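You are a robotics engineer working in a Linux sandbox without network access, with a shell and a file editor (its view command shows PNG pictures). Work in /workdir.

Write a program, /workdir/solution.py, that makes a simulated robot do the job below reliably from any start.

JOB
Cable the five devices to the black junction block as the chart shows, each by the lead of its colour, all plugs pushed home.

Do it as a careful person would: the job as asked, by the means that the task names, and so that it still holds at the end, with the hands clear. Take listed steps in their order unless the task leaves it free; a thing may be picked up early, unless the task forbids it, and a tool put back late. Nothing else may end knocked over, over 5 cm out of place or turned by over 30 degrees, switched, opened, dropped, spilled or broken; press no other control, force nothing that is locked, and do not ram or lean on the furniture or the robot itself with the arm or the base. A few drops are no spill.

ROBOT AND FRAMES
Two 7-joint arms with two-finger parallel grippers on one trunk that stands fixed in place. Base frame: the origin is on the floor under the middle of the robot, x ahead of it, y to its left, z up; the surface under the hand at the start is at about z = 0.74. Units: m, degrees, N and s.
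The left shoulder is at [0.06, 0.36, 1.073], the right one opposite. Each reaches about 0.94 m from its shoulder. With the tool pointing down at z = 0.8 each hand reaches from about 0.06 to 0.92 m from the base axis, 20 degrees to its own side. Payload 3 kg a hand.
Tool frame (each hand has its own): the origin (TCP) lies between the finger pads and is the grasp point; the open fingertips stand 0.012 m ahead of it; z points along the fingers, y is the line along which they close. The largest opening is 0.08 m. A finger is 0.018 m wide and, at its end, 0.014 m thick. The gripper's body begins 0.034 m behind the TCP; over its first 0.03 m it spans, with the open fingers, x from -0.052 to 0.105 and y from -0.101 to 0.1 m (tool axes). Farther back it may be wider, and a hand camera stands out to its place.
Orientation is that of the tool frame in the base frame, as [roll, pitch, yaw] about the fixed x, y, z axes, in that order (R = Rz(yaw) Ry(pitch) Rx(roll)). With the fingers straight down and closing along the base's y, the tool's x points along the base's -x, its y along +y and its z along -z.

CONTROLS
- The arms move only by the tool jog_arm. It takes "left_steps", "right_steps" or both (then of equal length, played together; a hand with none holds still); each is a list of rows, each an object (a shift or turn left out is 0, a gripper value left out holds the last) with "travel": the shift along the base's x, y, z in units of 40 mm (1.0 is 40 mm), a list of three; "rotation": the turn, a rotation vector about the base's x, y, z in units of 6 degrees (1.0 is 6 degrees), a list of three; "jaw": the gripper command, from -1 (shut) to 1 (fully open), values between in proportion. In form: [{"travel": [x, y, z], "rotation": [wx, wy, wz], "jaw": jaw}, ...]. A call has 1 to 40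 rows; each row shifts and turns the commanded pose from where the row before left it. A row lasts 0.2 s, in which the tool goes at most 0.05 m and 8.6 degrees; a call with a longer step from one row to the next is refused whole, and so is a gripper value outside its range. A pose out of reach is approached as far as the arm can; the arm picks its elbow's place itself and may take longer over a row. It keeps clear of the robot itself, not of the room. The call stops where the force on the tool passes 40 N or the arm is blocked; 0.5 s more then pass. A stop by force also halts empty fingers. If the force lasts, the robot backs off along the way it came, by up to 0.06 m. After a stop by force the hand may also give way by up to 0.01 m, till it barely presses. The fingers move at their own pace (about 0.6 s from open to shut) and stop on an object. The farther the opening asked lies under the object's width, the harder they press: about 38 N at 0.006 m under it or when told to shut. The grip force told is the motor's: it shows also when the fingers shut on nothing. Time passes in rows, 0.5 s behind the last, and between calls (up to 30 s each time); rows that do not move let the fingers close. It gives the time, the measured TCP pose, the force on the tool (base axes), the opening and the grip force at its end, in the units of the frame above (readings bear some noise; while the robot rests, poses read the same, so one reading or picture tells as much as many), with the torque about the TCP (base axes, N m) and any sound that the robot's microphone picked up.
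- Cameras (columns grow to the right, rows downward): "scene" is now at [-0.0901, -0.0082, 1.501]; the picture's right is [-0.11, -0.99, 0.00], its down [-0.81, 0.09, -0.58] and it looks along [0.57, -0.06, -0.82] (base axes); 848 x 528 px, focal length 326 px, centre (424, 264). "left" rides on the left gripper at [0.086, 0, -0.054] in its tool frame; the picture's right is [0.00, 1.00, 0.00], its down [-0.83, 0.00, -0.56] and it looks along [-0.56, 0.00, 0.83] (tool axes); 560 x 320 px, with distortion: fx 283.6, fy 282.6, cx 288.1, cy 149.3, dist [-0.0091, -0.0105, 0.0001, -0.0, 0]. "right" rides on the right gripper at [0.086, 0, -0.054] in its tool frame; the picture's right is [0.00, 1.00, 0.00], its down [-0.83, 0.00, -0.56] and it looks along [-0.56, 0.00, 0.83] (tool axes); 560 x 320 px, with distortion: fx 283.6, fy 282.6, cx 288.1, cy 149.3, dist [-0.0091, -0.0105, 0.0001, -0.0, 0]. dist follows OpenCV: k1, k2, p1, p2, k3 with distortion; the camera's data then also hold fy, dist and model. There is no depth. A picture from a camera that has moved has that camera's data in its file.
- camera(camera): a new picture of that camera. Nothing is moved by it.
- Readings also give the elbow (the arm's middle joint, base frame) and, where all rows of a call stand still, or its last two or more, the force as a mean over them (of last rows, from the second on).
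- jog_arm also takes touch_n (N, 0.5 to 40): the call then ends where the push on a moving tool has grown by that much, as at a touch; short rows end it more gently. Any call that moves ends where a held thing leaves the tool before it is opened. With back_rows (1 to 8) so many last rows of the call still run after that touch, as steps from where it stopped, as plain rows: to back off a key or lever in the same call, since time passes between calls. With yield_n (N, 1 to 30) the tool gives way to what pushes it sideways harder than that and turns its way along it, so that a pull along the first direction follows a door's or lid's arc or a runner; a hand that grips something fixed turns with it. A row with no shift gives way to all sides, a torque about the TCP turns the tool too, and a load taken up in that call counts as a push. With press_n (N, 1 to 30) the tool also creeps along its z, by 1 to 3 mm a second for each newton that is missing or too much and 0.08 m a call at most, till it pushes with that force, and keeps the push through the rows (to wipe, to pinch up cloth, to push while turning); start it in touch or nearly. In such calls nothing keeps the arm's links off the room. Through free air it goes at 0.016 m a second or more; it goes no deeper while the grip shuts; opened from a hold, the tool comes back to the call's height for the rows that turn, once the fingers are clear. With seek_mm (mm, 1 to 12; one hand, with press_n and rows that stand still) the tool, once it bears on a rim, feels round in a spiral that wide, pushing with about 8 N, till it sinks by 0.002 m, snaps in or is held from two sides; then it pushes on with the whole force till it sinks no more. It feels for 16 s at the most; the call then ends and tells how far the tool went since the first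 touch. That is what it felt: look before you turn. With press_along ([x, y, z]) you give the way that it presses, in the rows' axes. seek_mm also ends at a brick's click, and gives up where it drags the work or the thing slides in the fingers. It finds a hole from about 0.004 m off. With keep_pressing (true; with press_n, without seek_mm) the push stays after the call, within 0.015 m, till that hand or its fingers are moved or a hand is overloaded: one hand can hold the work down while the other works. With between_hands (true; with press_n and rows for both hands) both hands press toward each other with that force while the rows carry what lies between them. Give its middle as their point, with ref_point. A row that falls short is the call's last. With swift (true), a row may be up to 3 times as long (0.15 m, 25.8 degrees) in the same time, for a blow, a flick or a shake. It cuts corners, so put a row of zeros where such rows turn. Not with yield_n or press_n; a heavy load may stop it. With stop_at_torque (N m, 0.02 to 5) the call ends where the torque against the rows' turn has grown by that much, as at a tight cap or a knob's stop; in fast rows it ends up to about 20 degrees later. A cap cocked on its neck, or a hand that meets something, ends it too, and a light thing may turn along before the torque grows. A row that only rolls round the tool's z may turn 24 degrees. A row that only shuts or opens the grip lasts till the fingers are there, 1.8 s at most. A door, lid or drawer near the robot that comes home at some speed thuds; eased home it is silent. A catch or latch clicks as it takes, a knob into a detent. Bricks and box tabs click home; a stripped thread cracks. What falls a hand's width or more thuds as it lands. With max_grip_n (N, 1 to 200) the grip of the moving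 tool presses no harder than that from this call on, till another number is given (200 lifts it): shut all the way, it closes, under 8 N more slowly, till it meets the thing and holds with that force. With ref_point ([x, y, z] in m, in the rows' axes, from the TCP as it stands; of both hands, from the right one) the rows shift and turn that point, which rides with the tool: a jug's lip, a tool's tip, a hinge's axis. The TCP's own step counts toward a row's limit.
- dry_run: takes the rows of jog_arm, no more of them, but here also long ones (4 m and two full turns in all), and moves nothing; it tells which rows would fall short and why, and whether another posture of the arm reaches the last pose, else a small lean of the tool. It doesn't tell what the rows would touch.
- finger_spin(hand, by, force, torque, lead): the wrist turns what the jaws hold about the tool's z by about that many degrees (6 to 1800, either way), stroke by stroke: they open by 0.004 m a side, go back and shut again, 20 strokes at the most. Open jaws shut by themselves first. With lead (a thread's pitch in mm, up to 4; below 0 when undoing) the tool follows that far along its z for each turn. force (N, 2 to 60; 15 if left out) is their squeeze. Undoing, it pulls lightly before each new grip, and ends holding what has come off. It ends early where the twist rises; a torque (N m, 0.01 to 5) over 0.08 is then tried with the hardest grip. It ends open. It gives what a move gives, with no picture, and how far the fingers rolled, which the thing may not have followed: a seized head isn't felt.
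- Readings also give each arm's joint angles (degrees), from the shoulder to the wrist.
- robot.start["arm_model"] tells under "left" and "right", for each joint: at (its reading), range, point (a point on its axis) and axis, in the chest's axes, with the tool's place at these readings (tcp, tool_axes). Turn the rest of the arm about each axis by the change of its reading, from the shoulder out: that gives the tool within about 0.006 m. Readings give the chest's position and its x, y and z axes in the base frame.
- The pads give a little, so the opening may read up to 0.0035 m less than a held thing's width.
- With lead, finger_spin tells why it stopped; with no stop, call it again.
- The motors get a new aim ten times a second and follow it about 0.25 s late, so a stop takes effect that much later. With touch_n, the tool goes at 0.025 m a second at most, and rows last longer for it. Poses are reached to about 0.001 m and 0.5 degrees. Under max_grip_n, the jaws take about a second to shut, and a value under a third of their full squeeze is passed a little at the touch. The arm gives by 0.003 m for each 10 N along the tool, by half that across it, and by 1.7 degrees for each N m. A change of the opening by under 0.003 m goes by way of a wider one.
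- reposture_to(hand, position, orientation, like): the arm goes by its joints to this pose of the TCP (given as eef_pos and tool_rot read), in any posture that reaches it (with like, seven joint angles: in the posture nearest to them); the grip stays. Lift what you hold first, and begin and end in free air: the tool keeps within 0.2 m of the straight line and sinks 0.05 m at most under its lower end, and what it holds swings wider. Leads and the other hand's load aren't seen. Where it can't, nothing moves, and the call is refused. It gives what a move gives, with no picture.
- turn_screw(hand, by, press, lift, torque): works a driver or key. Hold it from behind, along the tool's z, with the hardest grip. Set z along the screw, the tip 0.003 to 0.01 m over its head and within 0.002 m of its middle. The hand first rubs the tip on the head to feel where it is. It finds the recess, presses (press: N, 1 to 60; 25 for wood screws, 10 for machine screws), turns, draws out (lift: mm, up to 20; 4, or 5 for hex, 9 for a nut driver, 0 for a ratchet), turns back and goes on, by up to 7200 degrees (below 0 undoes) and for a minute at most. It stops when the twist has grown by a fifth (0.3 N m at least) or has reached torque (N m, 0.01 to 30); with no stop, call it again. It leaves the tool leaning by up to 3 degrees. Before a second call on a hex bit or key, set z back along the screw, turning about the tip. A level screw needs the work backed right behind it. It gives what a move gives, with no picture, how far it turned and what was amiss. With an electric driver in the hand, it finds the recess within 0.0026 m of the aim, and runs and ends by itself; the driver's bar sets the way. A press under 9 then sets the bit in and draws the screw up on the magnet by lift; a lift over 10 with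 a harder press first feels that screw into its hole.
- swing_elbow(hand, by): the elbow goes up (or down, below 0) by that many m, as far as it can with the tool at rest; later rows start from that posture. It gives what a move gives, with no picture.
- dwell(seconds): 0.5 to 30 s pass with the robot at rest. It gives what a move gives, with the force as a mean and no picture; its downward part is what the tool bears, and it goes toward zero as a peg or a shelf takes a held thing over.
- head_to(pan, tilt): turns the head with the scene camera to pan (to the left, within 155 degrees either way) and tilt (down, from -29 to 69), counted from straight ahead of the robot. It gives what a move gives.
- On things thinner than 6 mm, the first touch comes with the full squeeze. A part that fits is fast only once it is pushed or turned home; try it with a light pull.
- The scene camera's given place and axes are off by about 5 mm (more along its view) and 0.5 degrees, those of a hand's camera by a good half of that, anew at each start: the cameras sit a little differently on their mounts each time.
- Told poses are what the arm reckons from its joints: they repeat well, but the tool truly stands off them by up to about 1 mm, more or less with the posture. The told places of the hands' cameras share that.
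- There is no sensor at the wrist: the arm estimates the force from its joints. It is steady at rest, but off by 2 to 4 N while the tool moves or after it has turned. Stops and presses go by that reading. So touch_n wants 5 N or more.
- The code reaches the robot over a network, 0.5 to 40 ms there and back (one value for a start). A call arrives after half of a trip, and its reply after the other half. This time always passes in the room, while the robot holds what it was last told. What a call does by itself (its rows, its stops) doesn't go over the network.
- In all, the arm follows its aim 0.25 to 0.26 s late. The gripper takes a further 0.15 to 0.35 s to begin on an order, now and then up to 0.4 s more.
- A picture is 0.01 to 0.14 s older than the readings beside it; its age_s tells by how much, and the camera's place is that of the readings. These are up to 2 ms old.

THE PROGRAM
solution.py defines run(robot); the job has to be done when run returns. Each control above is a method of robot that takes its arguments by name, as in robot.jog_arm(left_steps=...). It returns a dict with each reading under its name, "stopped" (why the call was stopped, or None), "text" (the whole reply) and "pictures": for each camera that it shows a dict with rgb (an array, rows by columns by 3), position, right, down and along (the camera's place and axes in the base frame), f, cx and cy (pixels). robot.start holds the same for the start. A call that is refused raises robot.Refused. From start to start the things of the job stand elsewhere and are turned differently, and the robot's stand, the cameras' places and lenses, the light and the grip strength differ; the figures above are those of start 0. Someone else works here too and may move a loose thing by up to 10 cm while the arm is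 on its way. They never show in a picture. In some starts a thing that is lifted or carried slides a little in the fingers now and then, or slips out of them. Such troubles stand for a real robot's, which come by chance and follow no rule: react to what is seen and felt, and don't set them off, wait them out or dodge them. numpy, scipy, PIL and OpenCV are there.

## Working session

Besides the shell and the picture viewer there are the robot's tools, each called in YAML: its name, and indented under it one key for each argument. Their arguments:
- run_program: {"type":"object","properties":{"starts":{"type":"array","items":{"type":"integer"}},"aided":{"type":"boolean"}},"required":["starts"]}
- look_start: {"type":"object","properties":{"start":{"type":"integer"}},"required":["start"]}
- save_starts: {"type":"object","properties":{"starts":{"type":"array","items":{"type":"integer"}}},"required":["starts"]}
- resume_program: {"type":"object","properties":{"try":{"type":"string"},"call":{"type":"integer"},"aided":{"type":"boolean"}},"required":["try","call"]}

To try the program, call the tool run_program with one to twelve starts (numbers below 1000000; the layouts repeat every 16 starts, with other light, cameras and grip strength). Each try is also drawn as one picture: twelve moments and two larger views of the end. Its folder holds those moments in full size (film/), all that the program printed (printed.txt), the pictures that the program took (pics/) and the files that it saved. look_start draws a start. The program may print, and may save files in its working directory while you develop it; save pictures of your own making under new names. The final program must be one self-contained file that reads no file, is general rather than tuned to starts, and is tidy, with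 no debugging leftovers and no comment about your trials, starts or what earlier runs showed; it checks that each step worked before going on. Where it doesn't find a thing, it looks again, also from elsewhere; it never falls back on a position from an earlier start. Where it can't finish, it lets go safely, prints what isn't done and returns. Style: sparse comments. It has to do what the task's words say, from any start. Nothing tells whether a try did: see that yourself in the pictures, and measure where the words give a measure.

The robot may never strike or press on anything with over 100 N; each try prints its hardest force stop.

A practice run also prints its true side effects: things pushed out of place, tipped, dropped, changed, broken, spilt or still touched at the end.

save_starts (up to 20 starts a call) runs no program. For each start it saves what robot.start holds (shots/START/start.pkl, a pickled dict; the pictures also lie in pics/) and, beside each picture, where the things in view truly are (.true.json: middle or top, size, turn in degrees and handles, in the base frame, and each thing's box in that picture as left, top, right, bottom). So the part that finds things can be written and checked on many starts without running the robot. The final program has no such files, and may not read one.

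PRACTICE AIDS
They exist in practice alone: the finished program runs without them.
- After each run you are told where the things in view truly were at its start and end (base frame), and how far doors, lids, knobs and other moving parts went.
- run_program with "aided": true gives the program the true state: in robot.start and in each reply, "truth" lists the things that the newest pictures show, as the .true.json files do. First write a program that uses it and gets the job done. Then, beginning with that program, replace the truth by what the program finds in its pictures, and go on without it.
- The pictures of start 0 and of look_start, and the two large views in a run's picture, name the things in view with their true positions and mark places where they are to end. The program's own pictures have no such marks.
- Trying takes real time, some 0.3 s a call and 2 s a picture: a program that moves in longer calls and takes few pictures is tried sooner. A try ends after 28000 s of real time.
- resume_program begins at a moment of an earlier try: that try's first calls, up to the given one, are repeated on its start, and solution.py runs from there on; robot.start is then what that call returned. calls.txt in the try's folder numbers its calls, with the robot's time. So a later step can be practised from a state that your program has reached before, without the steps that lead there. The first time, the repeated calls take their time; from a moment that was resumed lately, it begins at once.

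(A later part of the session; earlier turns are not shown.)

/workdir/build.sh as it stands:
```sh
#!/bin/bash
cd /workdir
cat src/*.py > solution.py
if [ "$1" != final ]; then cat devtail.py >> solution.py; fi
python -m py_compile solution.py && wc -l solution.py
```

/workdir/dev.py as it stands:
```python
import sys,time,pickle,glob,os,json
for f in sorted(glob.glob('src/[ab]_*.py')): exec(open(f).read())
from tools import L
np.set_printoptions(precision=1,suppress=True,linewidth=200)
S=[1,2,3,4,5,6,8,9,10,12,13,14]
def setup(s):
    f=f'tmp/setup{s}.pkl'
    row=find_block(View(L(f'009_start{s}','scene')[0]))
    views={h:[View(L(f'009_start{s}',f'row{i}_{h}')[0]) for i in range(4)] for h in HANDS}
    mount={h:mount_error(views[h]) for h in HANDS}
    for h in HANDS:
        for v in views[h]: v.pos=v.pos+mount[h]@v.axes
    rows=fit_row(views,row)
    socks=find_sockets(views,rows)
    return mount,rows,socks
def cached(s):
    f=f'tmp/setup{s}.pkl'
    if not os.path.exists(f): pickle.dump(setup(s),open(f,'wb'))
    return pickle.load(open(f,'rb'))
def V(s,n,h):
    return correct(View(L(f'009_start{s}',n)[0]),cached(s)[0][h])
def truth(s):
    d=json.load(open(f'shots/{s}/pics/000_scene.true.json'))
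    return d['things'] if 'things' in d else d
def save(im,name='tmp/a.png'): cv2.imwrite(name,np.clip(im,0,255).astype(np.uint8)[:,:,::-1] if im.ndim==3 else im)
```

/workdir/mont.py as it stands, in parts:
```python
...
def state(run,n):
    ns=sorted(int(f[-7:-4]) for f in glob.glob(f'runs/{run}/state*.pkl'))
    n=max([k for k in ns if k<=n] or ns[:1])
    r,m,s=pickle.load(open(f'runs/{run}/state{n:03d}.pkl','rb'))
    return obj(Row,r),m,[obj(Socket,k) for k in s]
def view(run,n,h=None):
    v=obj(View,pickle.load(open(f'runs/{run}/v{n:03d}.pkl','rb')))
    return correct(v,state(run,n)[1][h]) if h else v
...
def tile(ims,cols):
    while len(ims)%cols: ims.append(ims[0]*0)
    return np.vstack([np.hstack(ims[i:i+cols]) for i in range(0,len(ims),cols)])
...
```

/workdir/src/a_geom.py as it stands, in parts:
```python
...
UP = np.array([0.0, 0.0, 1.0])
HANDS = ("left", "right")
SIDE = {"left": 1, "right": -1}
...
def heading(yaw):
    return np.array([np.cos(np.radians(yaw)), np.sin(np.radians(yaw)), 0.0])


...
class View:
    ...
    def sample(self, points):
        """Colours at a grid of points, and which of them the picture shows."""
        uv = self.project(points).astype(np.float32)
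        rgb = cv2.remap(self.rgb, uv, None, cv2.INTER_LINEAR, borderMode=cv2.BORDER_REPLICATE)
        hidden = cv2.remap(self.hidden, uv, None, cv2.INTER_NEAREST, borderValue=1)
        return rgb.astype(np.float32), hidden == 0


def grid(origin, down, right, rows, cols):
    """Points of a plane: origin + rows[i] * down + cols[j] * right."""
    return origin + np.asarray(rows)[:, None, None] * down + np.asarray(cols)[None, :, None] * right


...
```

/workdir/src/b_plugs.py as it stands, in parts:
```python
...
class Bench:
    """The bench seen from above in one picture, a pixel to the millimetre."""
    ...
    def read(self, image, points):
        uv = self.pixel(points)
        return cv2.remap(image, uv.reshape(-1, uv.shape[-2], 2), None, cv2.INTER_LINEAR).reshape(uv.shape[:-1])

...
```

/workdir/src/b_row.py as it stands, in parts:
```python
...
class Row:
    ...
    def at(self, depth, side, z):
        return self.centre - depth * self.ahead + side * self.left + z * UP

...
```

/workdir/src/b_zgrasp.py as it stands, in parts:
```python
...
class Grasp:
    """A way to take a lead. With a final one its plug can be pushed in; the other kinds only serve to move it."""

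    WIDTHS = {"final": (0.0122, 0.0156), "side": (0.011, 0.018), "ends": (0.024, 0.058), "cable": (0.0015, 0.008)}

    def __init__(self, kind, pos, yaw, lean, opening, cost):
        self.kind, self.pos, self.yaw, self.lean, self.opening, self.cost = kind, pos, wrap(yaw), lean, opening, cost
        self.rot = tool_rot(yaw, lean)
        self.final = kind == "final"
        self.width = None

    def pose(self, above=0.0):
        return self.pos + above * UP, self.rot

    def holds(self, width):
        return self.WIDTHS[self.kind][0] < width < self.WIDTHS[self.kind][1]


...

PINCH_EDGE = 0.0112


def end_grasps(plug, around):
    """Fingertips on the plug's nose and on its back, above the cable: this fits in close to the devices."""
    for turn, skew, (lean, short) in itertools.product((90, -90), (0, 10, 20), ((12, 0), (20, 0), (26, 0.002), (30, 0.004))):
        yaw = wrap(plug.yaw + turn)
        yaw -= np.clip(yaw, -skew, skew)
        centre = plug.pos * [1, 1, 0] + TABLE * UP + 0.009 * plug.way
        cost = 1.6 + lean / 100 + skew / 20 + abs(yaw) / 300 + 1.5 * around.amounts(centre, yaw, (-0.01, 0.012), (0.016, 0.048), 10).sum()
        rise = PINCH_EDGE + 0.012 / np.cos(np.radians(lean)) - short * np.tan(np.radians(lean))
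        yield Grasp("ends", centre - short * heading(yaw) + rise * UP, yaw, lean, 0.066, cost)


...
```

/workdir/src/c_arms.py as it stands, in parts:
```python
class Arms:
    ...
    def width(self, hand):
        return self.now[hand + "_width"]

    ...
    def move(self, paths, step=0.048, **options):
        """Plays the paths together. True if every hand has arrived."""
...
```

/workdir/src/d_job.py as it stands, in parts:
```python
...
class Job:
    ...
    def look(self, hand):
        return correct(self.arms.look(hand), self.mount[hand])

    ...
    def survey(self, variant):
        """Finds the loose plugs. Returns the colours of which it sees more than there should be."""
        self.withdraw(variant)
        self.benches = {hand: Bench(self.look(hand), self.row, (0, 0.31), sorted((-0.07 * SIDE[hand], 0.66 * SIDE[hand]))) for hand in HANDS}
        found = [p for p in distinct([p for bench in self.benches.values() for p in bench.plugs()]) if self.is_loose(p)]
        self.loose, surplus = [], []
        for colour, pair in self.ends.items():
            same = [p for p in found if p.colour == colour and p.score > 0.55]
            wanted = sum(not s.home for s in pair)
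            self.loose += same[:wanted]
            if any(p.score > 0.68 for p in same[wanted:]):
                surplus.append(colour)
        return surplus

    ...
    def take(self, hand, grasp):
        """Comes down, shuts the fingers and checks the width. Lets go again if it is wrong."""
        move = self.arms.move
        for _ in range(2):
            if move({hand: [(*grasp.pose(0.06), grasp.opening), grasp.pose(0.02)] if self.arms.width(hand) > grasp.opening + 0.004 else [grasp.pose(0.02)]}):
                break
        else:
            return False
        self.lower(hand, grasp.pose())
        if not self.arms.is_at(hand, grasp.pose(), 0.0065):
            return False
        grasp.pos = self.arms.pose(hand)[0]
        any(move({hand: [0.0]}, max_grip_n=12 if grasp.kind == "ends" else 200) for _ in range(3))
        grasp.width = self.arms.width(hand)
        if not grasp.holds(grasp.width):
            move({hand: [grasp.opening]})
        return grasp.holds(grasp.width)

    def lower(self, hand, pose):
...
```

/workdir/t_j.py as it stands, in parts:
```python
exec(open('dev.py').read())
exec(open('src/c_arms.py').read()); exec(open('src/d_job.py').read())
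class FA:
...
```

```bash
cd /workdir && cat mont.py && cat lg.sh && cat close.py && python mont.py 012_start2 19 21
```

```text
exec(open('dev.py').read())
def obj(cls,d):
    o=cls.__new__(cls); o.__dict__.update(d); return o
def state(run,n):
    ns=sorted(int(f[-7:-4]) for f in glob.glob(f'runs/{run}/state*.pkl'))
    n=max([k for k in ns if k<=n] or ns[:1])
    r,m,s=pickle.load(open(f'runs/{run}/state{n:03d}.pkl','rb'))
    return obj(Row,r),m,[obj(Socket,k) for k in s]
def view(run,n,h=None):
    v=obj(View,pickle.load(open(f'runs/{run}/v{n:03d}.pkl','rb')))
    return correct(v,state(run,n)[1][h]) if h else v
def ortho(run,n,px=0.002):
    row=state(run,n)[0]; o=[]
    for k,h,(a,b) in zip((n-1,n),HANDS,[(0.62,0),(0,-0.62)]):
        pts=grid(row.at(0,0,0.7475),-row.ahead,row.left,np.arange(-0.04,0.33,px),np.arange(a,b,-px))
        o.append(view(run,k,h).sample(pts)[0])
    im=np.ascontiguousarray(np.hstack(o)); cv2.putText(im,str(n),(3,14),0,0.5,(255,255,255),1); return im
def tile(ims,cols):
    while len(ims)%cols: ims.append(ims[0]*0)
    return np.vstack([np.hstack(ims[i:i+cols]) for i in range(0,len(ims),cols)])
if __name__=='__main__':
    run=sys.argv[1]
    ns=[int(a) for a in sys.argv[2:]] or sorted(int(f[-7:-4]) for f in glob.glob(f'runs/{run}/state*.pkl'))
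    save(tile([ortho(run,n,0.0024 if len(ns)>6 else 0.0016) for n in ns],3 if len(ns)>6 else 2))
#!/bin/bash
grep -v "move \['[a-z]*'\] {'step': 0.00[38], 'touch_n'" /workdir/runs/$1/log.txt | grep -v "move \['left', 'right'\] {} SHORT None None" | sed -e 's/stopped in row [0-9]* ([a-z]* hand): the force on the tool changed by as muc//; s/array//g; s/  */ /g' | tr -d "'" | cut -c1-${2:-170}
exec(open('mont.py').read().split("if __name__")[0])
import re
def closeups(run):
    out=[];ch=None
    for l in open(f'runs/{run}/log.txt'):
        m=re.match(r"  choose \('(\w+)', '(\w+)', 'd(\S+) u(\S+)'",l)
        if m: ch=m.groups()
        m=re.match(r"  close v(\d+)",l)
        if m: out.append((int(m[1]),ch[0],ch[1],float(ch[2]),float(ch[3])))
    return out
def show(run,n,h,col,d,u,k=1.5):
    row=state(run,n)[0]
    b=Bench(view(run,n,h),row,(d-0.07,d+0.07),(u-0.08,u+0.08)); ps=b.plugs()
    im=b.rgb.copy()
    me=[p for p in ps if p.colour==col]
    if me:
        me=min(me,key=lambda p:np.linalg.norm(p.pos-row.at(d,u,0.7475)))
        a=Surroundings(b,me,[p for p in ps if p is not me and p.score>0.55])
        edge=cv2.morphologyEx((a.height>0).astype(np.uint8),cv2.MORPH_GRADIENT,np.ones((2,2)))>0
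        im[edge]=(0,255,255)
        cv2.line(im,*[tuple(int(x) for x in b.pixel(me.pos+t*me.way)) for t in (0,0.034)],(255,0,0),1)
    im=cv2.resize(np.ascontiguousarray(im[:140,:160][:,::-1]),None,fx=k,fy=k)
    cv2.putText(im,f'{run[-2:]} {n} {col[:2]}',(3,12),0,0.45,(255,255,255),1); return im
if __name__=='__main__':
    ims=[]
    for a in sys.argv[1:]:
        run,*ns=a.split(':')
        ims+=[show(run,*c) for c in closeups(run) if not ns or str(c[0]) in ns]
    save(tile(ims,6))
```

View /workdir/tmp/a.png

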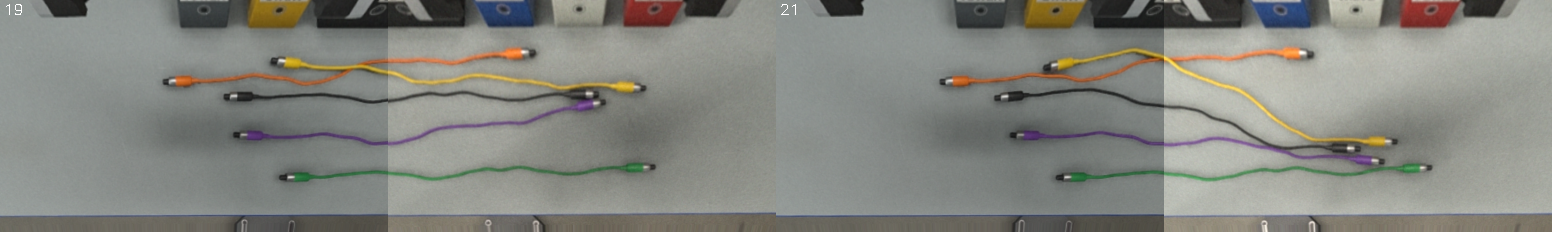

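```bash
cd /workdir && cat > /tmp/e.py <<'E'
exec(open('mont.py').read().split("if __name__")[0])
ims=[]
for run in ('012_start2','012_start9','012_start10','012_start13'):
    row=state(run,9)[0]; o=[]
    for k,h,(a,b) in zip((8,9),HANDS,[(0.85,0),(0,-0.85)]):
        pts=grid(row.at(0,0,0.74),-row.ahead,row.left,np.arange(-0.04,0.36,0.0025),np.arange(a,b,-0.0025))
        o.append(view(run,k,h).sample(pts)[0])
    im=np.ascontiguousarray(np.hstack(o))
    for u in (0.6,-0.6,0.7,-0.7): cv2.line(im,(int((0.85-u)/0.0025),0),(int((0.85-u)/0.0025),20),(255,0,0),1)
    ims.append(im)
save(tile(ims,2))
E
python /tmp/e.py
```

```text
(no output)
```

View /workdir/tmp/a.png

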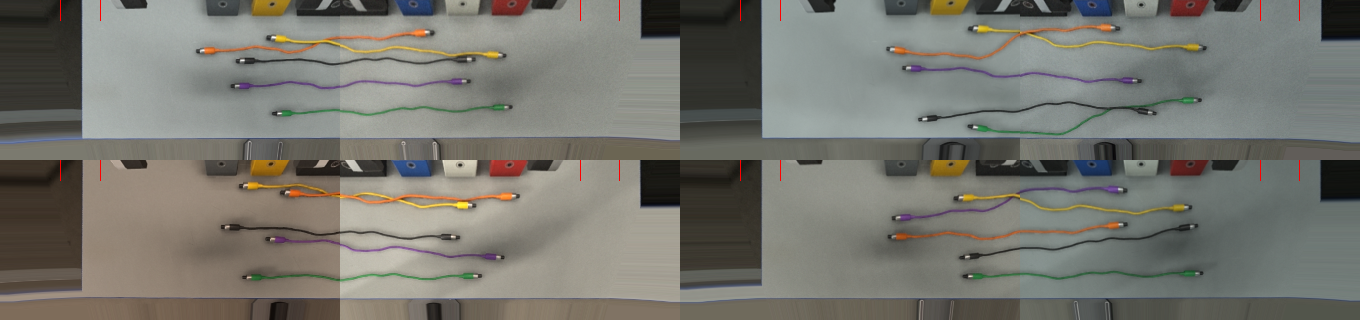

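```bash
cd /workdir && python - <<'E'
import re
p='src/b_zgrasp.py'; s=open(p).read()
s=s.replace('"ends": (0.024, 0.058)','"ends": (0.024, 0.05)')
s=s.replace('''PINCH_EDGE = 0.0112


def end_grasps''','''def end_grasps''')
s=s.replace('''        rise = PINCH_EDGE + 0.012 / np.cos(np.radians(lean)) - short * np.tan(np.radians(lean))
        yield Grasp("ends", centre - short * heading(yaw) + rise * UP, yaw, lean, 0.066, cost)
''','''        rise = 0.0097 + 0.012 / np.cos(np.radians(lean)) - short * np.tan(np.radians(lean))
        grasp = Grasp("ends", centre - short * heading(yaw) + rise * UP, yaw, lean, 0.066, cost)
        grasp.rot = Rotation.from_rotvec(5 * plug.left, degrees=True).as_matrix() @ grasp.rot
        yield grasp
''')
open(p,'w').write(s)
p='src/d_job.py'; s=open(p).read()
s=s.replace('''        self.benches = {hand: Bench(self.look(hand), self.row, (0, 0.31), sorted((-0.07 * SIDE[hand], 0.66 * SIDE[hand]))) for hand in HANDS}
''','''        self.benches = {hand: Bench(self.look(hand), self.row, (0, 0.31), sides) for hand, sides in zip(HANDS, ((-0.07, 0.62), (-0.68, 0.07)))}
''')
s=s.replace('''        grasp.pos = self.arms.pose(hand)[0]
        any(move({hand: [0.0]}, max_grip_n=12 if grasp.kind == "ends" else 200) for _ in range(3))
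        grasp.width = self.arms.width(hand)
        if not grasp.holds(grasp.width):
            move({hand: [grasp.opening]})
        return grasp.holds(grasp.width)
''','''        for _ in range(2):
            grasp.pos = self.arms.pose(hand)[0]
            any(move({hand: [0.0]}, max_grip_n=12 if grasp.kind == "ends" else 200) for _ in range(3))
            grasp.width = self.arms.width(hand)
            if grasp.holds(grasp.width):
                return True
            move({hand: [grasp.opening]})
            if grasp.kind != "ends" or grasp.width < 0.05:
                break
            move({hand: [grasp.pose(0.0015)]})
        return False
''')
open(p,'w').write(s)
E
./build.sh
```

```text
1069 solution.py
```

run_program:
  starts: [1,5,2,9,10,13]

```text
start 1: the program ran to its end; ended at 464 s after 297 calls; force stops 0; side effects: none; picture: runs/013_start1/film.png
truly, at the start (base frame, m): orange lead middle [0.493, 0.146, 0.747]; orange plug middle [0.46, 0.416, 0.747], turned 5.0 degrees; orange plug middle [0.536, -0.122, 0.747], turned 3.0 degrees; green lead middle [0.289, 0.031, 0.743]; green plug middle [0.297, 0.303, 0.747], turned 178.0 degrees; green plug middle [0.28, -0.241, 0.747], turned 178.0 degrees; purple lead middle [0.372, -0.024, 0.743]; purple plug middle [0.384, 0.248, 0.747], turned 177.0 degrees; purple plug middle [0.36, -0.296, 0.747], turned 177.0 degrees; yellow lead middle [0.488, 0.039, 0.743]; yellow plug middle [0.443, 0.304, 0.748], turned -155.0 degrees; yellow plug middle [0.514, -0.232, 0.747], turned -173.0 degrees; black lead middle [0.366, 0.162, 0.743]; black plug middle [0.39, 0.433, 0.747], turned 175.0 degrees; black plug middle [0.343, -0.109, 0.747], turned 175.0 degrees;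 cabling chart middle [0.833, 0.157, 0.918], turned -90.0 degrees
truly, at the end (base frame, m): orange lead middle [0.455, 0.208, 0.766]; orange plug middle [0.537, 0.399, 0.782], turned 91.0 degrees; orange plug middle [0.537, 0.145, 0.782], turned -87.0 degrees; green lead middle [0.406, 0.196, 0.761]; green plug middle [0.537, 0.29, 0.782], turned 90.0 degrees; green plug middle [0.537, 0.054, 0.781], turned -90.0 degrees; purple lead middle [0.409, 0.051, 0.758]; purple plug middle [0.537, 0.192, 0.782], turned 90.0 degrees; purple plug middle [0.537, -0.09, 0.782], turned -90.0 degrees; yellow lead middle [0.414, -0.053, 0.756]; yellow plug middle [0.537, 0.1, 0.782], turned 90.0 degrees; yellow plug middle [0.537, -0.2, 0.782], turned -90.0 degrees; black lead middle [0.459, -0.097, 0.776]; black plug middle [0.537, 0.008, 0.782], turned 89.0 degrees; black plug middle [0.537, -0.309, 0.782], turned -92.0 degrees
time 464.1 home 10 cpu 28

start 5: the program ran to its end; ended at 310 s after 248 calls; force stops 0; side effects: none; picture: runs/013_start5/film.png
truly, at the start (base frame, m): orange lead middle [0.457, 0.09, 0.745]; orange plug middle [0.515, 0.348, 0.747], turned -174.0 degrees; orange plug middle [0.408, -0.169, 0.747], turned -174.0 degrees; green lead middle [0.281, 0.101, 0.743]; green plug middle [0.279, 0.373, 0.747], turned -180.0 degrees; green plug middle [0.283, -0.171, 0.747], turned -180.0 degrees; purple lead middle [0.371, -0.019, 0.743]; purple plug middle [0.361, 0.253, 0.747], turned -178.0 degrees; purple plug middle [0.381, -0.291, 0.747], turned -178.0 degrees; yellow lead middle [0.454, 0.114, 0.743]; yellow plug middle [0.409, 0.369, 0.747], turned 166.0 degrees; yellow plug middle [0.509, -0.141, 0.747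], turned 173.0 degrees; black lead middle [0.335, 0.062, 0.743]; black plug middle [0.323, 0.334, 0.747], turned -178.0 degrees; black plug middle [0.346, -0.21, 0.747], turned -178.0 degrees; cabling chart middle [0.802, 0.029, 0.918], turned -100.0 degrees
truly, at the end (base frame, m): orange lead middle [0.414, 0.249, 0.759]; orange plug middle [0.537, 0.4, 0.782], turned 91.0 degrees; orange plug middle [0.537, 0.146, 0.782], turned -90.0 degrees; green lead middle [0.458, 0.215, 0.765]; green plug middle [0.537, 0.29, 0.784], turned 91.0 degrees; green plug middle [0.537, 0.054, 0.782], turned -90.0 degrees; purple lead middle [0.409, 0.046, 0.757]; purple plug middle [0.536, 0.191, 0.782], turned 93.0 degrees; purple plug middle [0.537, -0.09, 0.782], turned -90.0 degrees; yellow lead middle [0.427, -0.02, 0.759]; yellow plug middle [0.537, 0.1, 0.782], turned 89.0 degrees; yellow plug middle [0.537, -0.2, 0.782], turned -90.0 degrees; black lead middle [0.417, -0.152, 0.76]; black plug middle [0.537, 0.008, 0.782], turned 90.0 degrees; black plug middle [0.537, -0.31, 0.782], turned -90.0 degrees
time 310.1 home 10 cpu 28

start 2: the program ran to its end; ended at 300 s after 188 calls; force stops 0; side effects: none; picture: runs/013_start2/film.png
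truly, at the start (base frame, m): orange lead middle [0.536, 0.067, 0.743]; orange plug middle [0.517, 0.337, 0.747], turned -177.0 degrees; orange plug middle [0.56, -0.203, 0.747], turned -177.0 degrees; green lead middle [0.369, -0.121, 0.743]; green plug middle [0.363, 0.151, 0.747], turned -179.0 degrees; green plug middle [0.376, -0.393, 0.747], turned -179.0 degrees; purple lead middle [0.436, -0.019, 0.743]; purple plug middle [0.43, 0.253, 0.747], turned -179.0 degrees; purple plug middle [0.44, -0.291, 0.747], turned -179.0 degrees; yellow lead middle [0.523, -0.107, 0.744]; yellow plug middle [0.546, 0.164, 0.747], turned 172.0 degrees; yellow plug middle [0.505, -0.379, 0.747], turned 176.0 degrees; black lead middle [0.493, -0.032, 0.743]; black plug middle [0.492, 0.24, 0.747], turned -180.0 degrees; black plug middle [0.494, -0.304, 0.747], turned -180.0 degrees; cabling chart middle [0.875, -0.101, 0.918], turned -98.0 degrees
truly, at the end (base frame, m): orange lead middle [0.504, 0.114, 0.761]; orange plug middle [0.587, 0.3, 0.781], turned -89.0 degrees; orange plug middle [0.587, 0.044, 0.782], turned -86.0 degrees; green lead middle [0.453, 0.068, 0.762]; green plug middle [0.587, 0.19, 0.782], turned 90.0 degrees; green plug middle [0.587, -0.046, 0.782], turned -90.0 degrees; purple lead middle [0.459, -0.052, 0.76]; purple plug middle [0.587, 0.092, 0.783], turned 91.0 degrees; purple plug middle [0.587, -0.19, 0.781], turned -90.0 degrees; yellow lead middle [0.465, -0.143, 0.759]; yellow plug middle [0.587, 0.0, 0.782], turned 90.0 degrees; yellow plug middle [0.587, -0.3, 0.782], turned -90.0 degrees; black lead middle [0.514, -0.195, 0.771]; black plug middle [0.587, -0.092, 0.782], turned 89.0 degrees; black plug middle [0.587, -0.41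, 0.782], turned -92.0 degrees
time 300.5 home 10 cpu 24

start 9: the program ran to its end; ended at 377 s after 239 calls; force stops 0; side effects: none; picture: runs/013_start9/film.png
truly, at the start (base frame, m): orange lead middle [0.487, 0.094, 0.744]; orange plug middle [0.466, 0.358, 0.747], turned 171.0 degrees; orange plug middle [0.523, -0.17, 0.747], turned 177.0 degrees; green lead middle [0.297, -0.105, 0.743]; green plug middle [0.276, 0.16, 0.747], turned 170.0 degrees; green plug middle [0.345, -0.37, 0.747], turned -179.0 degrees; purple lead middle [0.408, 0.048, 0.743]; purple plug middle [0.422, 0.32, 0.747], turned 177.0 degrees; purple plug middle [0.394, -0.223, 0.747], turned 177.0 degrees; yellow lead middle [0.491, -0.111, 0.743]; yellow plug middle [0.517, 0.159, 0.747], turned 176.0 degrees; yellow plug middle [0.475, -0.382, 0.747], turned 176.0 degrees; black lead middle [0.323, 0.01, 0.744]; black plug middle [0.299, 0.281, 0.747], turned -174.0 degrees; black plug middle [0.317, -0.261, 0.748], turned 170.0 degrees; cabling chart middle [0.829, 0.13, 0.918], turned -111.0 degrees
truly, at the end (base frame, m): orange lead middle [0.428, 0.177, 0.762]; orange plug middle [0.537, 0.35, 0.782], turned 93.0 degrees; orange plug middle [0.537, 0.096, 0.782], turned -89.0 degrees; green lead middle [0.449, 0.053, 0.769]; green plug middle [0.537, 0.239, 0.781], turned 93.0 degrees; green plug middle [0.537, 0.004, 0.782], turned -90.0 degrees; purple lead middle [0.41, 0.001, 0.759]; purple plug middle [0.537, 0.142, 0.782], turned 90.0 degrees; purple plug middle [0.537, -0.14, 0.782], turned -90.0 degrees; yellow lead middle [0.417, -0.085, 0.757]; yellow plug middle [0.537, 0.05, 0.782], turned 90.0 degrees; yellow plug middle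 [0.537, -0.25, 0.782], turned -90.0 degrees; black lead middle [0.441, -0.161, 0.769]; black plug middle [0.537, -0.042, 0.782], turned 89.0 degrees; black plug middle [0.537, -0.36, 0.782], turned -90.0 degrees
time 377.2 home 10 cpu 27

start 10: the program ran to its end; ended at 436 s after 307 calls; force stops 0; side effects: none; picture: runs/013_start10/film.png
truly, at the start (base frame, m): orange lead middle [0.501, -0.045, 0.746]; orange plug middle [0.509, 0.228, 0.747], turned 176.0 degrees; orange plug middle [0.502, -0.317, 0.747], turned -179.0 degrees; green lead middle [0.305, 0.048, 0.743]; green plug middle [0.303, 0.32, 0.747], turned -180.0 degrees; green plug middle [0.307, -0.224, 0.747], turned -180.0 degrees; purple lead middle [0.375, -0.008, 0.743]; purple plug middle [0.396, 0.263, 0.747], turned 176.0 degrees; purple plug middle [0.354, -0.279, 0.747], turned 176.0 degrees; yellow lead middle [0.507, 0.059, 0.743]; yellow plug middle [0.527, 0.329, 0.747], turned 180.0 degrees; yellow plug middle [0.481, -0.211, 0.747], turned 178.0 degrees; black lead middle [0.414, 0.101, 0.743]; black plug middle [0.426, 0.373, 0.747], turned 178.0 degrees; black plug middle [0.403, -0.171, 0.747], turned 178.0 degrees; cabling chart middle [0.836, 0.113, 0.918], turned -79.0 degrees
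truly, at the end (base frame, m): orange lead middle [0.466, 0.197, 0.768]; orange plug middle [0.537, 0.398, 0.782], turned -86.0 degrees; orange plug middle [0.537, 0.144, 0.782], turned -87.0 degrees; green lead middle [0.405, 0.17, 0.761]; green plug middle [0.537, 0.29, 0.782], turned 91.0 degrees; green plug middle [0.536, 0.055, 0.783], turned -92.0 degrees; purple lead middle [0.409, 0.05, 0.759]; purple plug middle [0.537, 0.192, 0.782], turned 90.0 degrees; purple plug middle [0.537, -0.09, 0.782], turned -91.0 degrees; yellow lead middle [0.455, -0.006, 0.764]; yellow plug middle [0.536, 0.101, 0.782], turned 88.0 degrees; yellow plug middle [0.537, -0.2, 0.782], turned -91.0 degrees; black lead middle [0.454, -0.103, 0.763]; black plug middle [0.537, 0.009, 0.782], turned 88.0 degrees; black plug middle [0.537, -0.309, 0.782], turned -92.0 degrees
time 435.9 home 10 cpu 34

start 13: the program ran to its end; ended at 292 s after 210 calls; force stops 1, the hardest at 40 N; side effects: none; picture: runs/013_start13/film.png
truly, at the start (base frame, m): orange lead middle [0.463, -0.017, 0.743]; orange plug middle [0.454, 0.255, 0.747], turned -179.0 degrees; orange plug middle [0.481, -0.288, 0.747], turned -175.0 degrees; green lead middle [0.359, -0.201, 0.743]; green plug middle [0.357, 0.071, 0.747], turned -179.0 degrees; green plug middle [0.362, -0.473, 0.747], turned -179.0 degrees; purple lead middle [0.544, -0.021, 0.743]; purple plug middle [0.5, 0.245, 0.747], turned -177.0 degrees; purple plug middle [0.568, -0.288, 0.747], turned 175.0 degrees; yellow lead middle [0.531, -0.176, 0.744]; yellow plug middle [0.548, 0.094, 0.747], turned -178.0 degrees; yellow plug middle [0.523, -0.446, 0.747], turned -177.0 degrees; black lead middle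 [0.437, -0.191, 0.743]; black plug middle [0.405, 0.079, 0.747], turned -173.0 degrees; black plug middle [0.475, -0.461, 0.747], turned -171.0 degrees
truly, at the end (base frame, m): orange lead middle [0.481, 0.078, 0.762]; orange plug middle [0.587, 0.249, 0.782], turned 91.0 degrees; orange plug middle [0.587, -0.005, 0.781], turned -88.0 degrees; green lead middle [0.453, 0.022, 0.76]; green plug middle [0.587, 0.139, 0.782], turned 92.0 degrees; green plug middle [0.587, -0.096, 0.781], turned -90.0 degrees; purple lead middle [0.46, -0.092, 0.756]; purple plug middle [0.587, 0.042, 0.782], turned 90.0 degrees; purple plug middle [0.587, -0.24, 0.781], turned -90.0 degrees; yellow lead middle [0.469, -0.203, 0.757]; yellow plug middle [0.587, -0.05, 0.783], turned 89.0 degrees; yellow plug middle [0.587, -0.35, 0.783], turned -90.0 degrees; black lead middle [0.467, -0.303, 0.758]; black plug middle [0.587, -0.142, 0.782], turned 90.0 degrees; black plug middle [0.587, -0.46, 0.781], turned -89.0 degrees
time 291.7 home 10 cpu 27
```

```bash
cd /workdir; for s in 1 13; do echo == $s; ./lg.sh 013_start$s 150 | grep -v survey; done
```

```text
== 1
layout True [0.554 0.104 0. ] {left: ([ 1.1, -1.3, -0.8]), right: ([1.8, 0.7, 3.3])} 12.0
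 choose (left, yellow, d0.110 u0.195, to -0.004, final, 115, 0.3)
 close v10 (off, ([1.8, 0.7, 0. ]), 0.83, final, 20, z0.7592, 0.9)
 take True w 0.0134 z0.7593
 push True [-1. 0.6 -1.4] w 0.0134 snap h [-120. -31. 156. 138. 19. -2. 21.]
 reposture left True [-10. -34. 2. 151. -1. 77. -7.] 43.0
 choose (left, black, d0.165 u0.323, to -0.095, final, 85, 0.0)
 close v13 (off, ([1.2, 2.8, 0. ]), 0.68, final, 20, z0.7556, 0.0)
 take True w 0.0136 z0.7553
 push True [ 0.1 0.5 -1.2] w 0.0136 snap h [-91. -47. 136. 122. 58. 16. 3.]
 choose (left, purple, d0.170 u0.139, to 0.088, final, 87, 0.3)
 close v16 (off, ([0.8, 0.9, 0. ]), 0.83, final, 20, z0.7556, 0.0)
 take True w 0.0136 z0.7556
 push True [ 1.5 0.4 -1. ] w 0.0136 snap h [-99. -42. 133. 135. 93. 15. -45.]
 choose (right, purple, d0.186 u-0.368, to -0.193, side, -90, 1.34)
 close v19 (off, ([-3. , -1.9, 0. ]), 0.84, side, 4, z0.7538, 1.31)
 take True w 0.0141 z0.7535
 put True d0.156 u-0.358 z0.7534
 choose (right, purple, d0.156 u-0.344, to -0.193, final, -84, 0.0)
 close v22 (off, ([-2.3, -1. , 0. ]), 0.85, final, 20, z0.7556, 0.0)
 take True w 0.0138 z0.7554
 push True [-0.9 -0.4 -0.1] w 0.0138 snap stopped in row 10 (right hand): the force on the tool changed by as mu [-112. -35. 152. 133. 48. 1. -1.]
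 cannot follow right [ 0.279 -0.232 0.756] -81
 choose (left, green, d0.276 u-0.337, to -0.049, final, -81, 0.0)
 close v25 (off, ([-4. , -1.4, 0. ]), 0.83, final, 20, z0.7556, 0.0)
 take True w 0.0136 z0.7556
 push True [ 1.7 0.8 -0.1] w 0.0136 snap [ 52. 31. -20. 132. -29. 3. 64.]
 choose (left, green, d0.235 u0.190, to 0.185, final, 43, 0.0)
 close v28 (off, ([1.2, 1.3, 0. ]), 0.71, final, 20, z0.7556, 0.0)
 move [left] {} SHORT None None [(([0.319, 0.291, 0.856]), ([-38., -78., 92., 174., 90., 73., 11.]))]
 take True w 0.0138 z0.7547
 push True [ 0.7 0.1 -0.2] w 0.0138 snap [-80. -82. 108. 142. 114. 59. -48.]
 choose (left, orange, d0.063 u0.180, to 0.295, side, 10, 2.27)
 close v31 (off, ([ 1. , -0.7, 0. ]), 0.67, side, 4, z0.7574, 2.47)
 take True w 0.0134 z0.7574
 put True d0.132 u0.242 z0.7581
 choose (left, orange, d0.132 u0.261, to 0.295, final, 54, 0.0)
 close v34 (off, ([2.2, 1.4, 0. ]), 0.78, final, 20, z0.7556, 0.0)
 take True w 0.0138 z0.7557
 push True [ 2.4 0.4 -0.9] w 0.0138 snap [-95. -80. 107. 144. 116. 62. -66.]
 choose (right, orange, d0.097 u-0.159, to 0.042, side, -47, 1.8)
 close v37 (off, ([-1.7, 0.5, 0. ]), 0.85, side, 4, z0.7574, 1.8)
 take True w 0.0134 z0.7578
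 put True d0.132 u-0.116 z0.7580
 choose (left, orange, d0.135 u-0.122, to 0.042, final, -57, 0.0)
 close v40 (off, ([-1.7, -2.9, 0. ]), 0.84, final, 20, z0.7556, 0.0)
 take True w 0.0136 z0.7557
 push True [ 2.8 0.5 -0.4] w 0.0136 snap [-70. -82. 108. 134. 106. 53. -27.]
 choose (right, black, d0.255 u-0.226, to -0.415, final, -89, 0.0)
 close v43 (off, ([-3.1, 0. , 0. ]), 0.78, final, 20, z0.7556, 0.0)
 take True w 0.0136 z0.7553
 push True [-2.1 0.8 0.4] w 0.0136 snap [-151. -27. 149. 146. -52. -16. 56.]
 reposture right True [ 22. -26. 2. 146. 7. 74. 22.] 245.1
 choose None
 take True w 0.0034 z0.7557
 HEARD pop jog_arm
 put True d0.176 u-0.294 z0.7566
 tugged yellow -0.304
 reposture left True [ 5. -25. 4. 149. 4. 70. 6.] 261.1
 move [right] {} SHORT None None [(([ 0.379, -0.191, 0.824]), ([ -69., 51., 82., 162., -111., 56., 110.]))]
 reposture right True [ 9. -12. 25. 136. 14. 68. 26.] 265.5
 take True w 0.0136 z0.7887
 HEARD pop jog_arm
 push True [ 0.4 -0.6 -0.5] w 0.0136 snap stopped in row 5 (right hand): it sank and bears again, or is held fro [ 25. 34. 11. 120. -59. 19. 89.]
 retested black -0.095 True False
 take False w 0.0 z0.7880
 retested black -0.415 False False
 choose (right, yellow, d0.097 u-0.330, to -0.304, side, -38, 1.28)
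 close v50 (off, ([-0.8, -1.1, 0. ]), 0.84, final, 20, z0.7592, 1.2)
 take True w 0.0133 z0.7588
 push True [-2.4 -0.3 -0.1] w 0.0133 snap stopped in row 10 (right hand): the force on the tool changed by as mu [ 41. 26. -25. 145. -28. -10. 48.]
 choose (right, black, d0.148 u-0.348, to -0.415, final, -22, 0.0)
 close v53 (off, ([ 0.7, -0.8, 0. ]), 0.64, final, 20, z0.7556, 0.0)
 take True w 0.0138 z0.7549
 push True [-1.5 0.6 0.2] w 0.0138 snap [ 32. 30. -36. 143. -64. -18. 69.]
 take True w 0.0138 z0.7893
 HEARD pop jog_arm
 push True [0. 0.2 0.1] w 0.0138 snap stopped in row 5 (left hand): it sank and bears again, or is held from [ 4. 25. 2. 134. 110. -3. -105.]
 retested orange 0.295 True False
 take True w 0.0138 z0.7896
 HEARD pop jog_arm
 push True [1.2 0.6 0.7] w 0.0138 snap stopped in row 5 (left hand): it sank and bears again, or is held from [ 30. 27. -30. 146. -52. -14. 58.]
 retested green 0.185 True False
 take True w 0.0136 z0.7884
 HEARD pop jog_arm
 push True [ 0.3 0.5 -0.1] w 0.0136 snap stopped in row 5 (left hand): it sank and bears again, or is held from [ -3. 26. 15. 135. -91. 10. 98.]
 retested purple 0.088 True False
 take True w 0.0136 z0.7891
 HEARD pop jog_arm
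 push True [ 0. 0.1 -0.2] w 0.0136 snap stopped in row 5 (left hand): it sank and bears again, or is held from [-10. 30. 28. 133. -87. 19. 97.]
 retested orange 0.042 True False
 take True w 0.0138 z0.7900
 HEARD pop jog_arm
 push True [ 0.1 -0.6 0.9] w 0.0138 snap stopped in row 5 (right hand): it sank and bears again, or is held fro [ 28. 42. 18. 107. -56. 30. 88.]
 retested yellow -0.004 True False
 take True w 0.0136 z0.7897
 HEARD pop jog_arm
 push True [-0.3 -0.6 0.1] w 0.0136 snap stopped in row 5 (right hand): it sank and bears again, or is held fro [ 19. 39. 22. 113. -65. 28. 94.]
 retested green -0.049 True False
 take True w 0.0138 z0.7882
 HEARD pop jog_arm
 push True [ 0.9 -0. 0.3] w 0.0138 snap stopped in row 5 (right hand): it sank and bears again, or is held fro [ 0. 32. 25. 128. -79. 20. 95.]
 retested purple -0.193 True False
 check_row v63 []
== 13
layout True [ 0.606 -0.049 0. ] {left: ([0.3, 1.3, 8.5]), right: ([-0.3, 1.3, -1.3])} 10.5
 choose (right, orange, d0.125 u-0.235, to 0.045, final, -85, 0.0)
 close v10 (off, ([ 0.7, -0.5, 0. ]), 0.85, final, 20, z0.7592, 0.3)
 take True w 0.0133 z0.7587
 push True [-2.2 -0.5 0.5] w 0.0133 snap [ 53. 38. -18. 119. -9. 10. 49.]
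 choose (left, yellow, d0.057 u0.137, to -0.001, ends, 2, 1.73)
 close v13 (off, ([1.5, 1.4, 0. ]), 0.84, ends, 12, z0.7620, 1.72)
 take True w 0.0453 z0.7628
 put True d0.132 u0.150 z0.7628
 choose (left, yellow, d0.134 u0.137, to -0.001, final, 93, 0.0)
 close v16 (off, ([1.2, 2. , 0. ]), 0.84, final, 20, z0.7556, 0.0)
 take True w 0.0139 z0.7554
 push True [ 1.1 -0.7 -1.4] w 0.0136 snap None [ 70. 46. -30. 110. 20. 16. 31.]
 choose (left, purple, d0.105 u0.288, to 0.091, final, 82, 0.3)
 close v19 (off, ([0.2, 2.1, 0. ]), 0.82, final, 20, z0.7556, 0.0)
 take True w 0.0136 z0.7573
 push True [-1. -0.3 -1.6] w 0.0133 snap h [ 52. 36. -20. 124. -4. 7. 42.]
 choose (left, orange, d0.158 u0.338, to 0.300, final, 75, 0.0)
 close v22 (off, ([3.3, 1.6, 0. ]), 0.82, final, 20, z0.7556, 0.0)
 take True w 0.0136 z0.7553
 push True [ 0. -1. -0.7] w 0.0136 snap h [ 21. 28. -14. 138. -34. -6. 44.]
 choose (right, green, d0.243 u-0.418, to -0.047, final, -89, 0.0)
 close v25 (off, ([-0., -1., 0.]), 0.87, final, 20, z0.7556, 0.0)
 take True w 0.0136 z0.7552
 push True [-3.5 0.2 0. ] w 0.0136 snap stopped in row 10 (right hand): the force on the tool changed by as mu [-111. -41. 147. 125. 56. 8. -9.]
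 choose (left, green, d0.239 u0.249, to 0.189, final, 55, 0.0)
 close v28 (off, ([1.3, 2.1, 0. ]), 0.76, final, 20, z0.7556, 0.0)
 take True w 0.0136 z0.7557
 push True [-0.5 -0.3 -0.9] w 0.0136 snap h [-121. -36. 153. 129. 52. 4. -13.]
 choose (left, black, d0.206 u0.136, to -0.093, side, 91, 1.64)
 close v31 (off, ([ 2.4, -13.4, 0. ]), 0.59, side, 4, z0.7574, 1.3)
 take False w 0.0043 z0.7578
 choose (right, black, d0.203 u0.156, to -0.093, final, 94, 0.68)
 close v34 (off, ([ 0.8, -1. , 0. ]), 0.68, side, 4, z0.7538, 2.08)
 take True w 0.0139 z0.7541
 put True d0.195 u0.196 z0.7539
 choose (right, black, d0.200 u0.184, to -0.093, final, 82, 0.0)
 close v37 (off, ([-0.4, -1. , 0. ]), 0.72, final, 20, z0.7592, 0.3)
 take True w 0.0136 z0.7593
 push True [-2.8 0.3 -0.1] w 0.0133 snap [-94. -52. 127. 125. 85. 24. -31.]
 choose (right, yellow, d0.082 u-0.437, to -0.303, ends, -7, 1.82)
 close v40 (off, ([-0.5, -0.6, 0. ]), 0.87, ends, 12, z0.7620, 1.76)
 take True w 0.0453 z0.7616
 put True d0.131 u-0.444 z0.7615
 choose (right, yellow, d0.130 u-0.431, to -0.303, final, -78, 0.0)
 close v43 (off, ([-0.1, -1. , 0. ]), 0.83, final, 20, z0.7556, 0.0)
 take True w 0.0139 z0.7550
 push True [-2.1 1.5 0.9] w 0.0136 snap stopped in row 5 (right hand): it sank and bears again, or is held fro [-103. -64. 114. 134. 106. 45. -63.]
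 choose (right, black, d0.118 u-0.391, to -0.413, final, -39, 0.0)
 close v46 (off, ([5. , 3.1, 0. ]), 0.56, final, 20, z0.7592, 0.3)
 take True w 0.0136 z0.7589
 push True [-2.7 1.6 -1.4] w 0.0133 snap stopped in row 5 (right hand): it sank and bears again, or is held fro [-113. -72. 109. 133. 109. 57. -73.]
 choose None
 choose None
 take True w 0.0034 z0.7549
 put True d0.171 u-0.180 z0.7571
 tugged purple -0.193
 choose (right, purple, d0.089 u-0.221, to -0.193, final, -29, 0.0)
 close v53 (off, ([ 1.3, -0.6, 0. ]), 0.79, final, 20, z0.7556, 0.0)
 take True w 0.0136 z0.7552
 push True [-1.8 1.3 0.2] w 0.0136 snap [-89. -70. 112. 131. 105. 45. -45.]
 check_row v61 []
```

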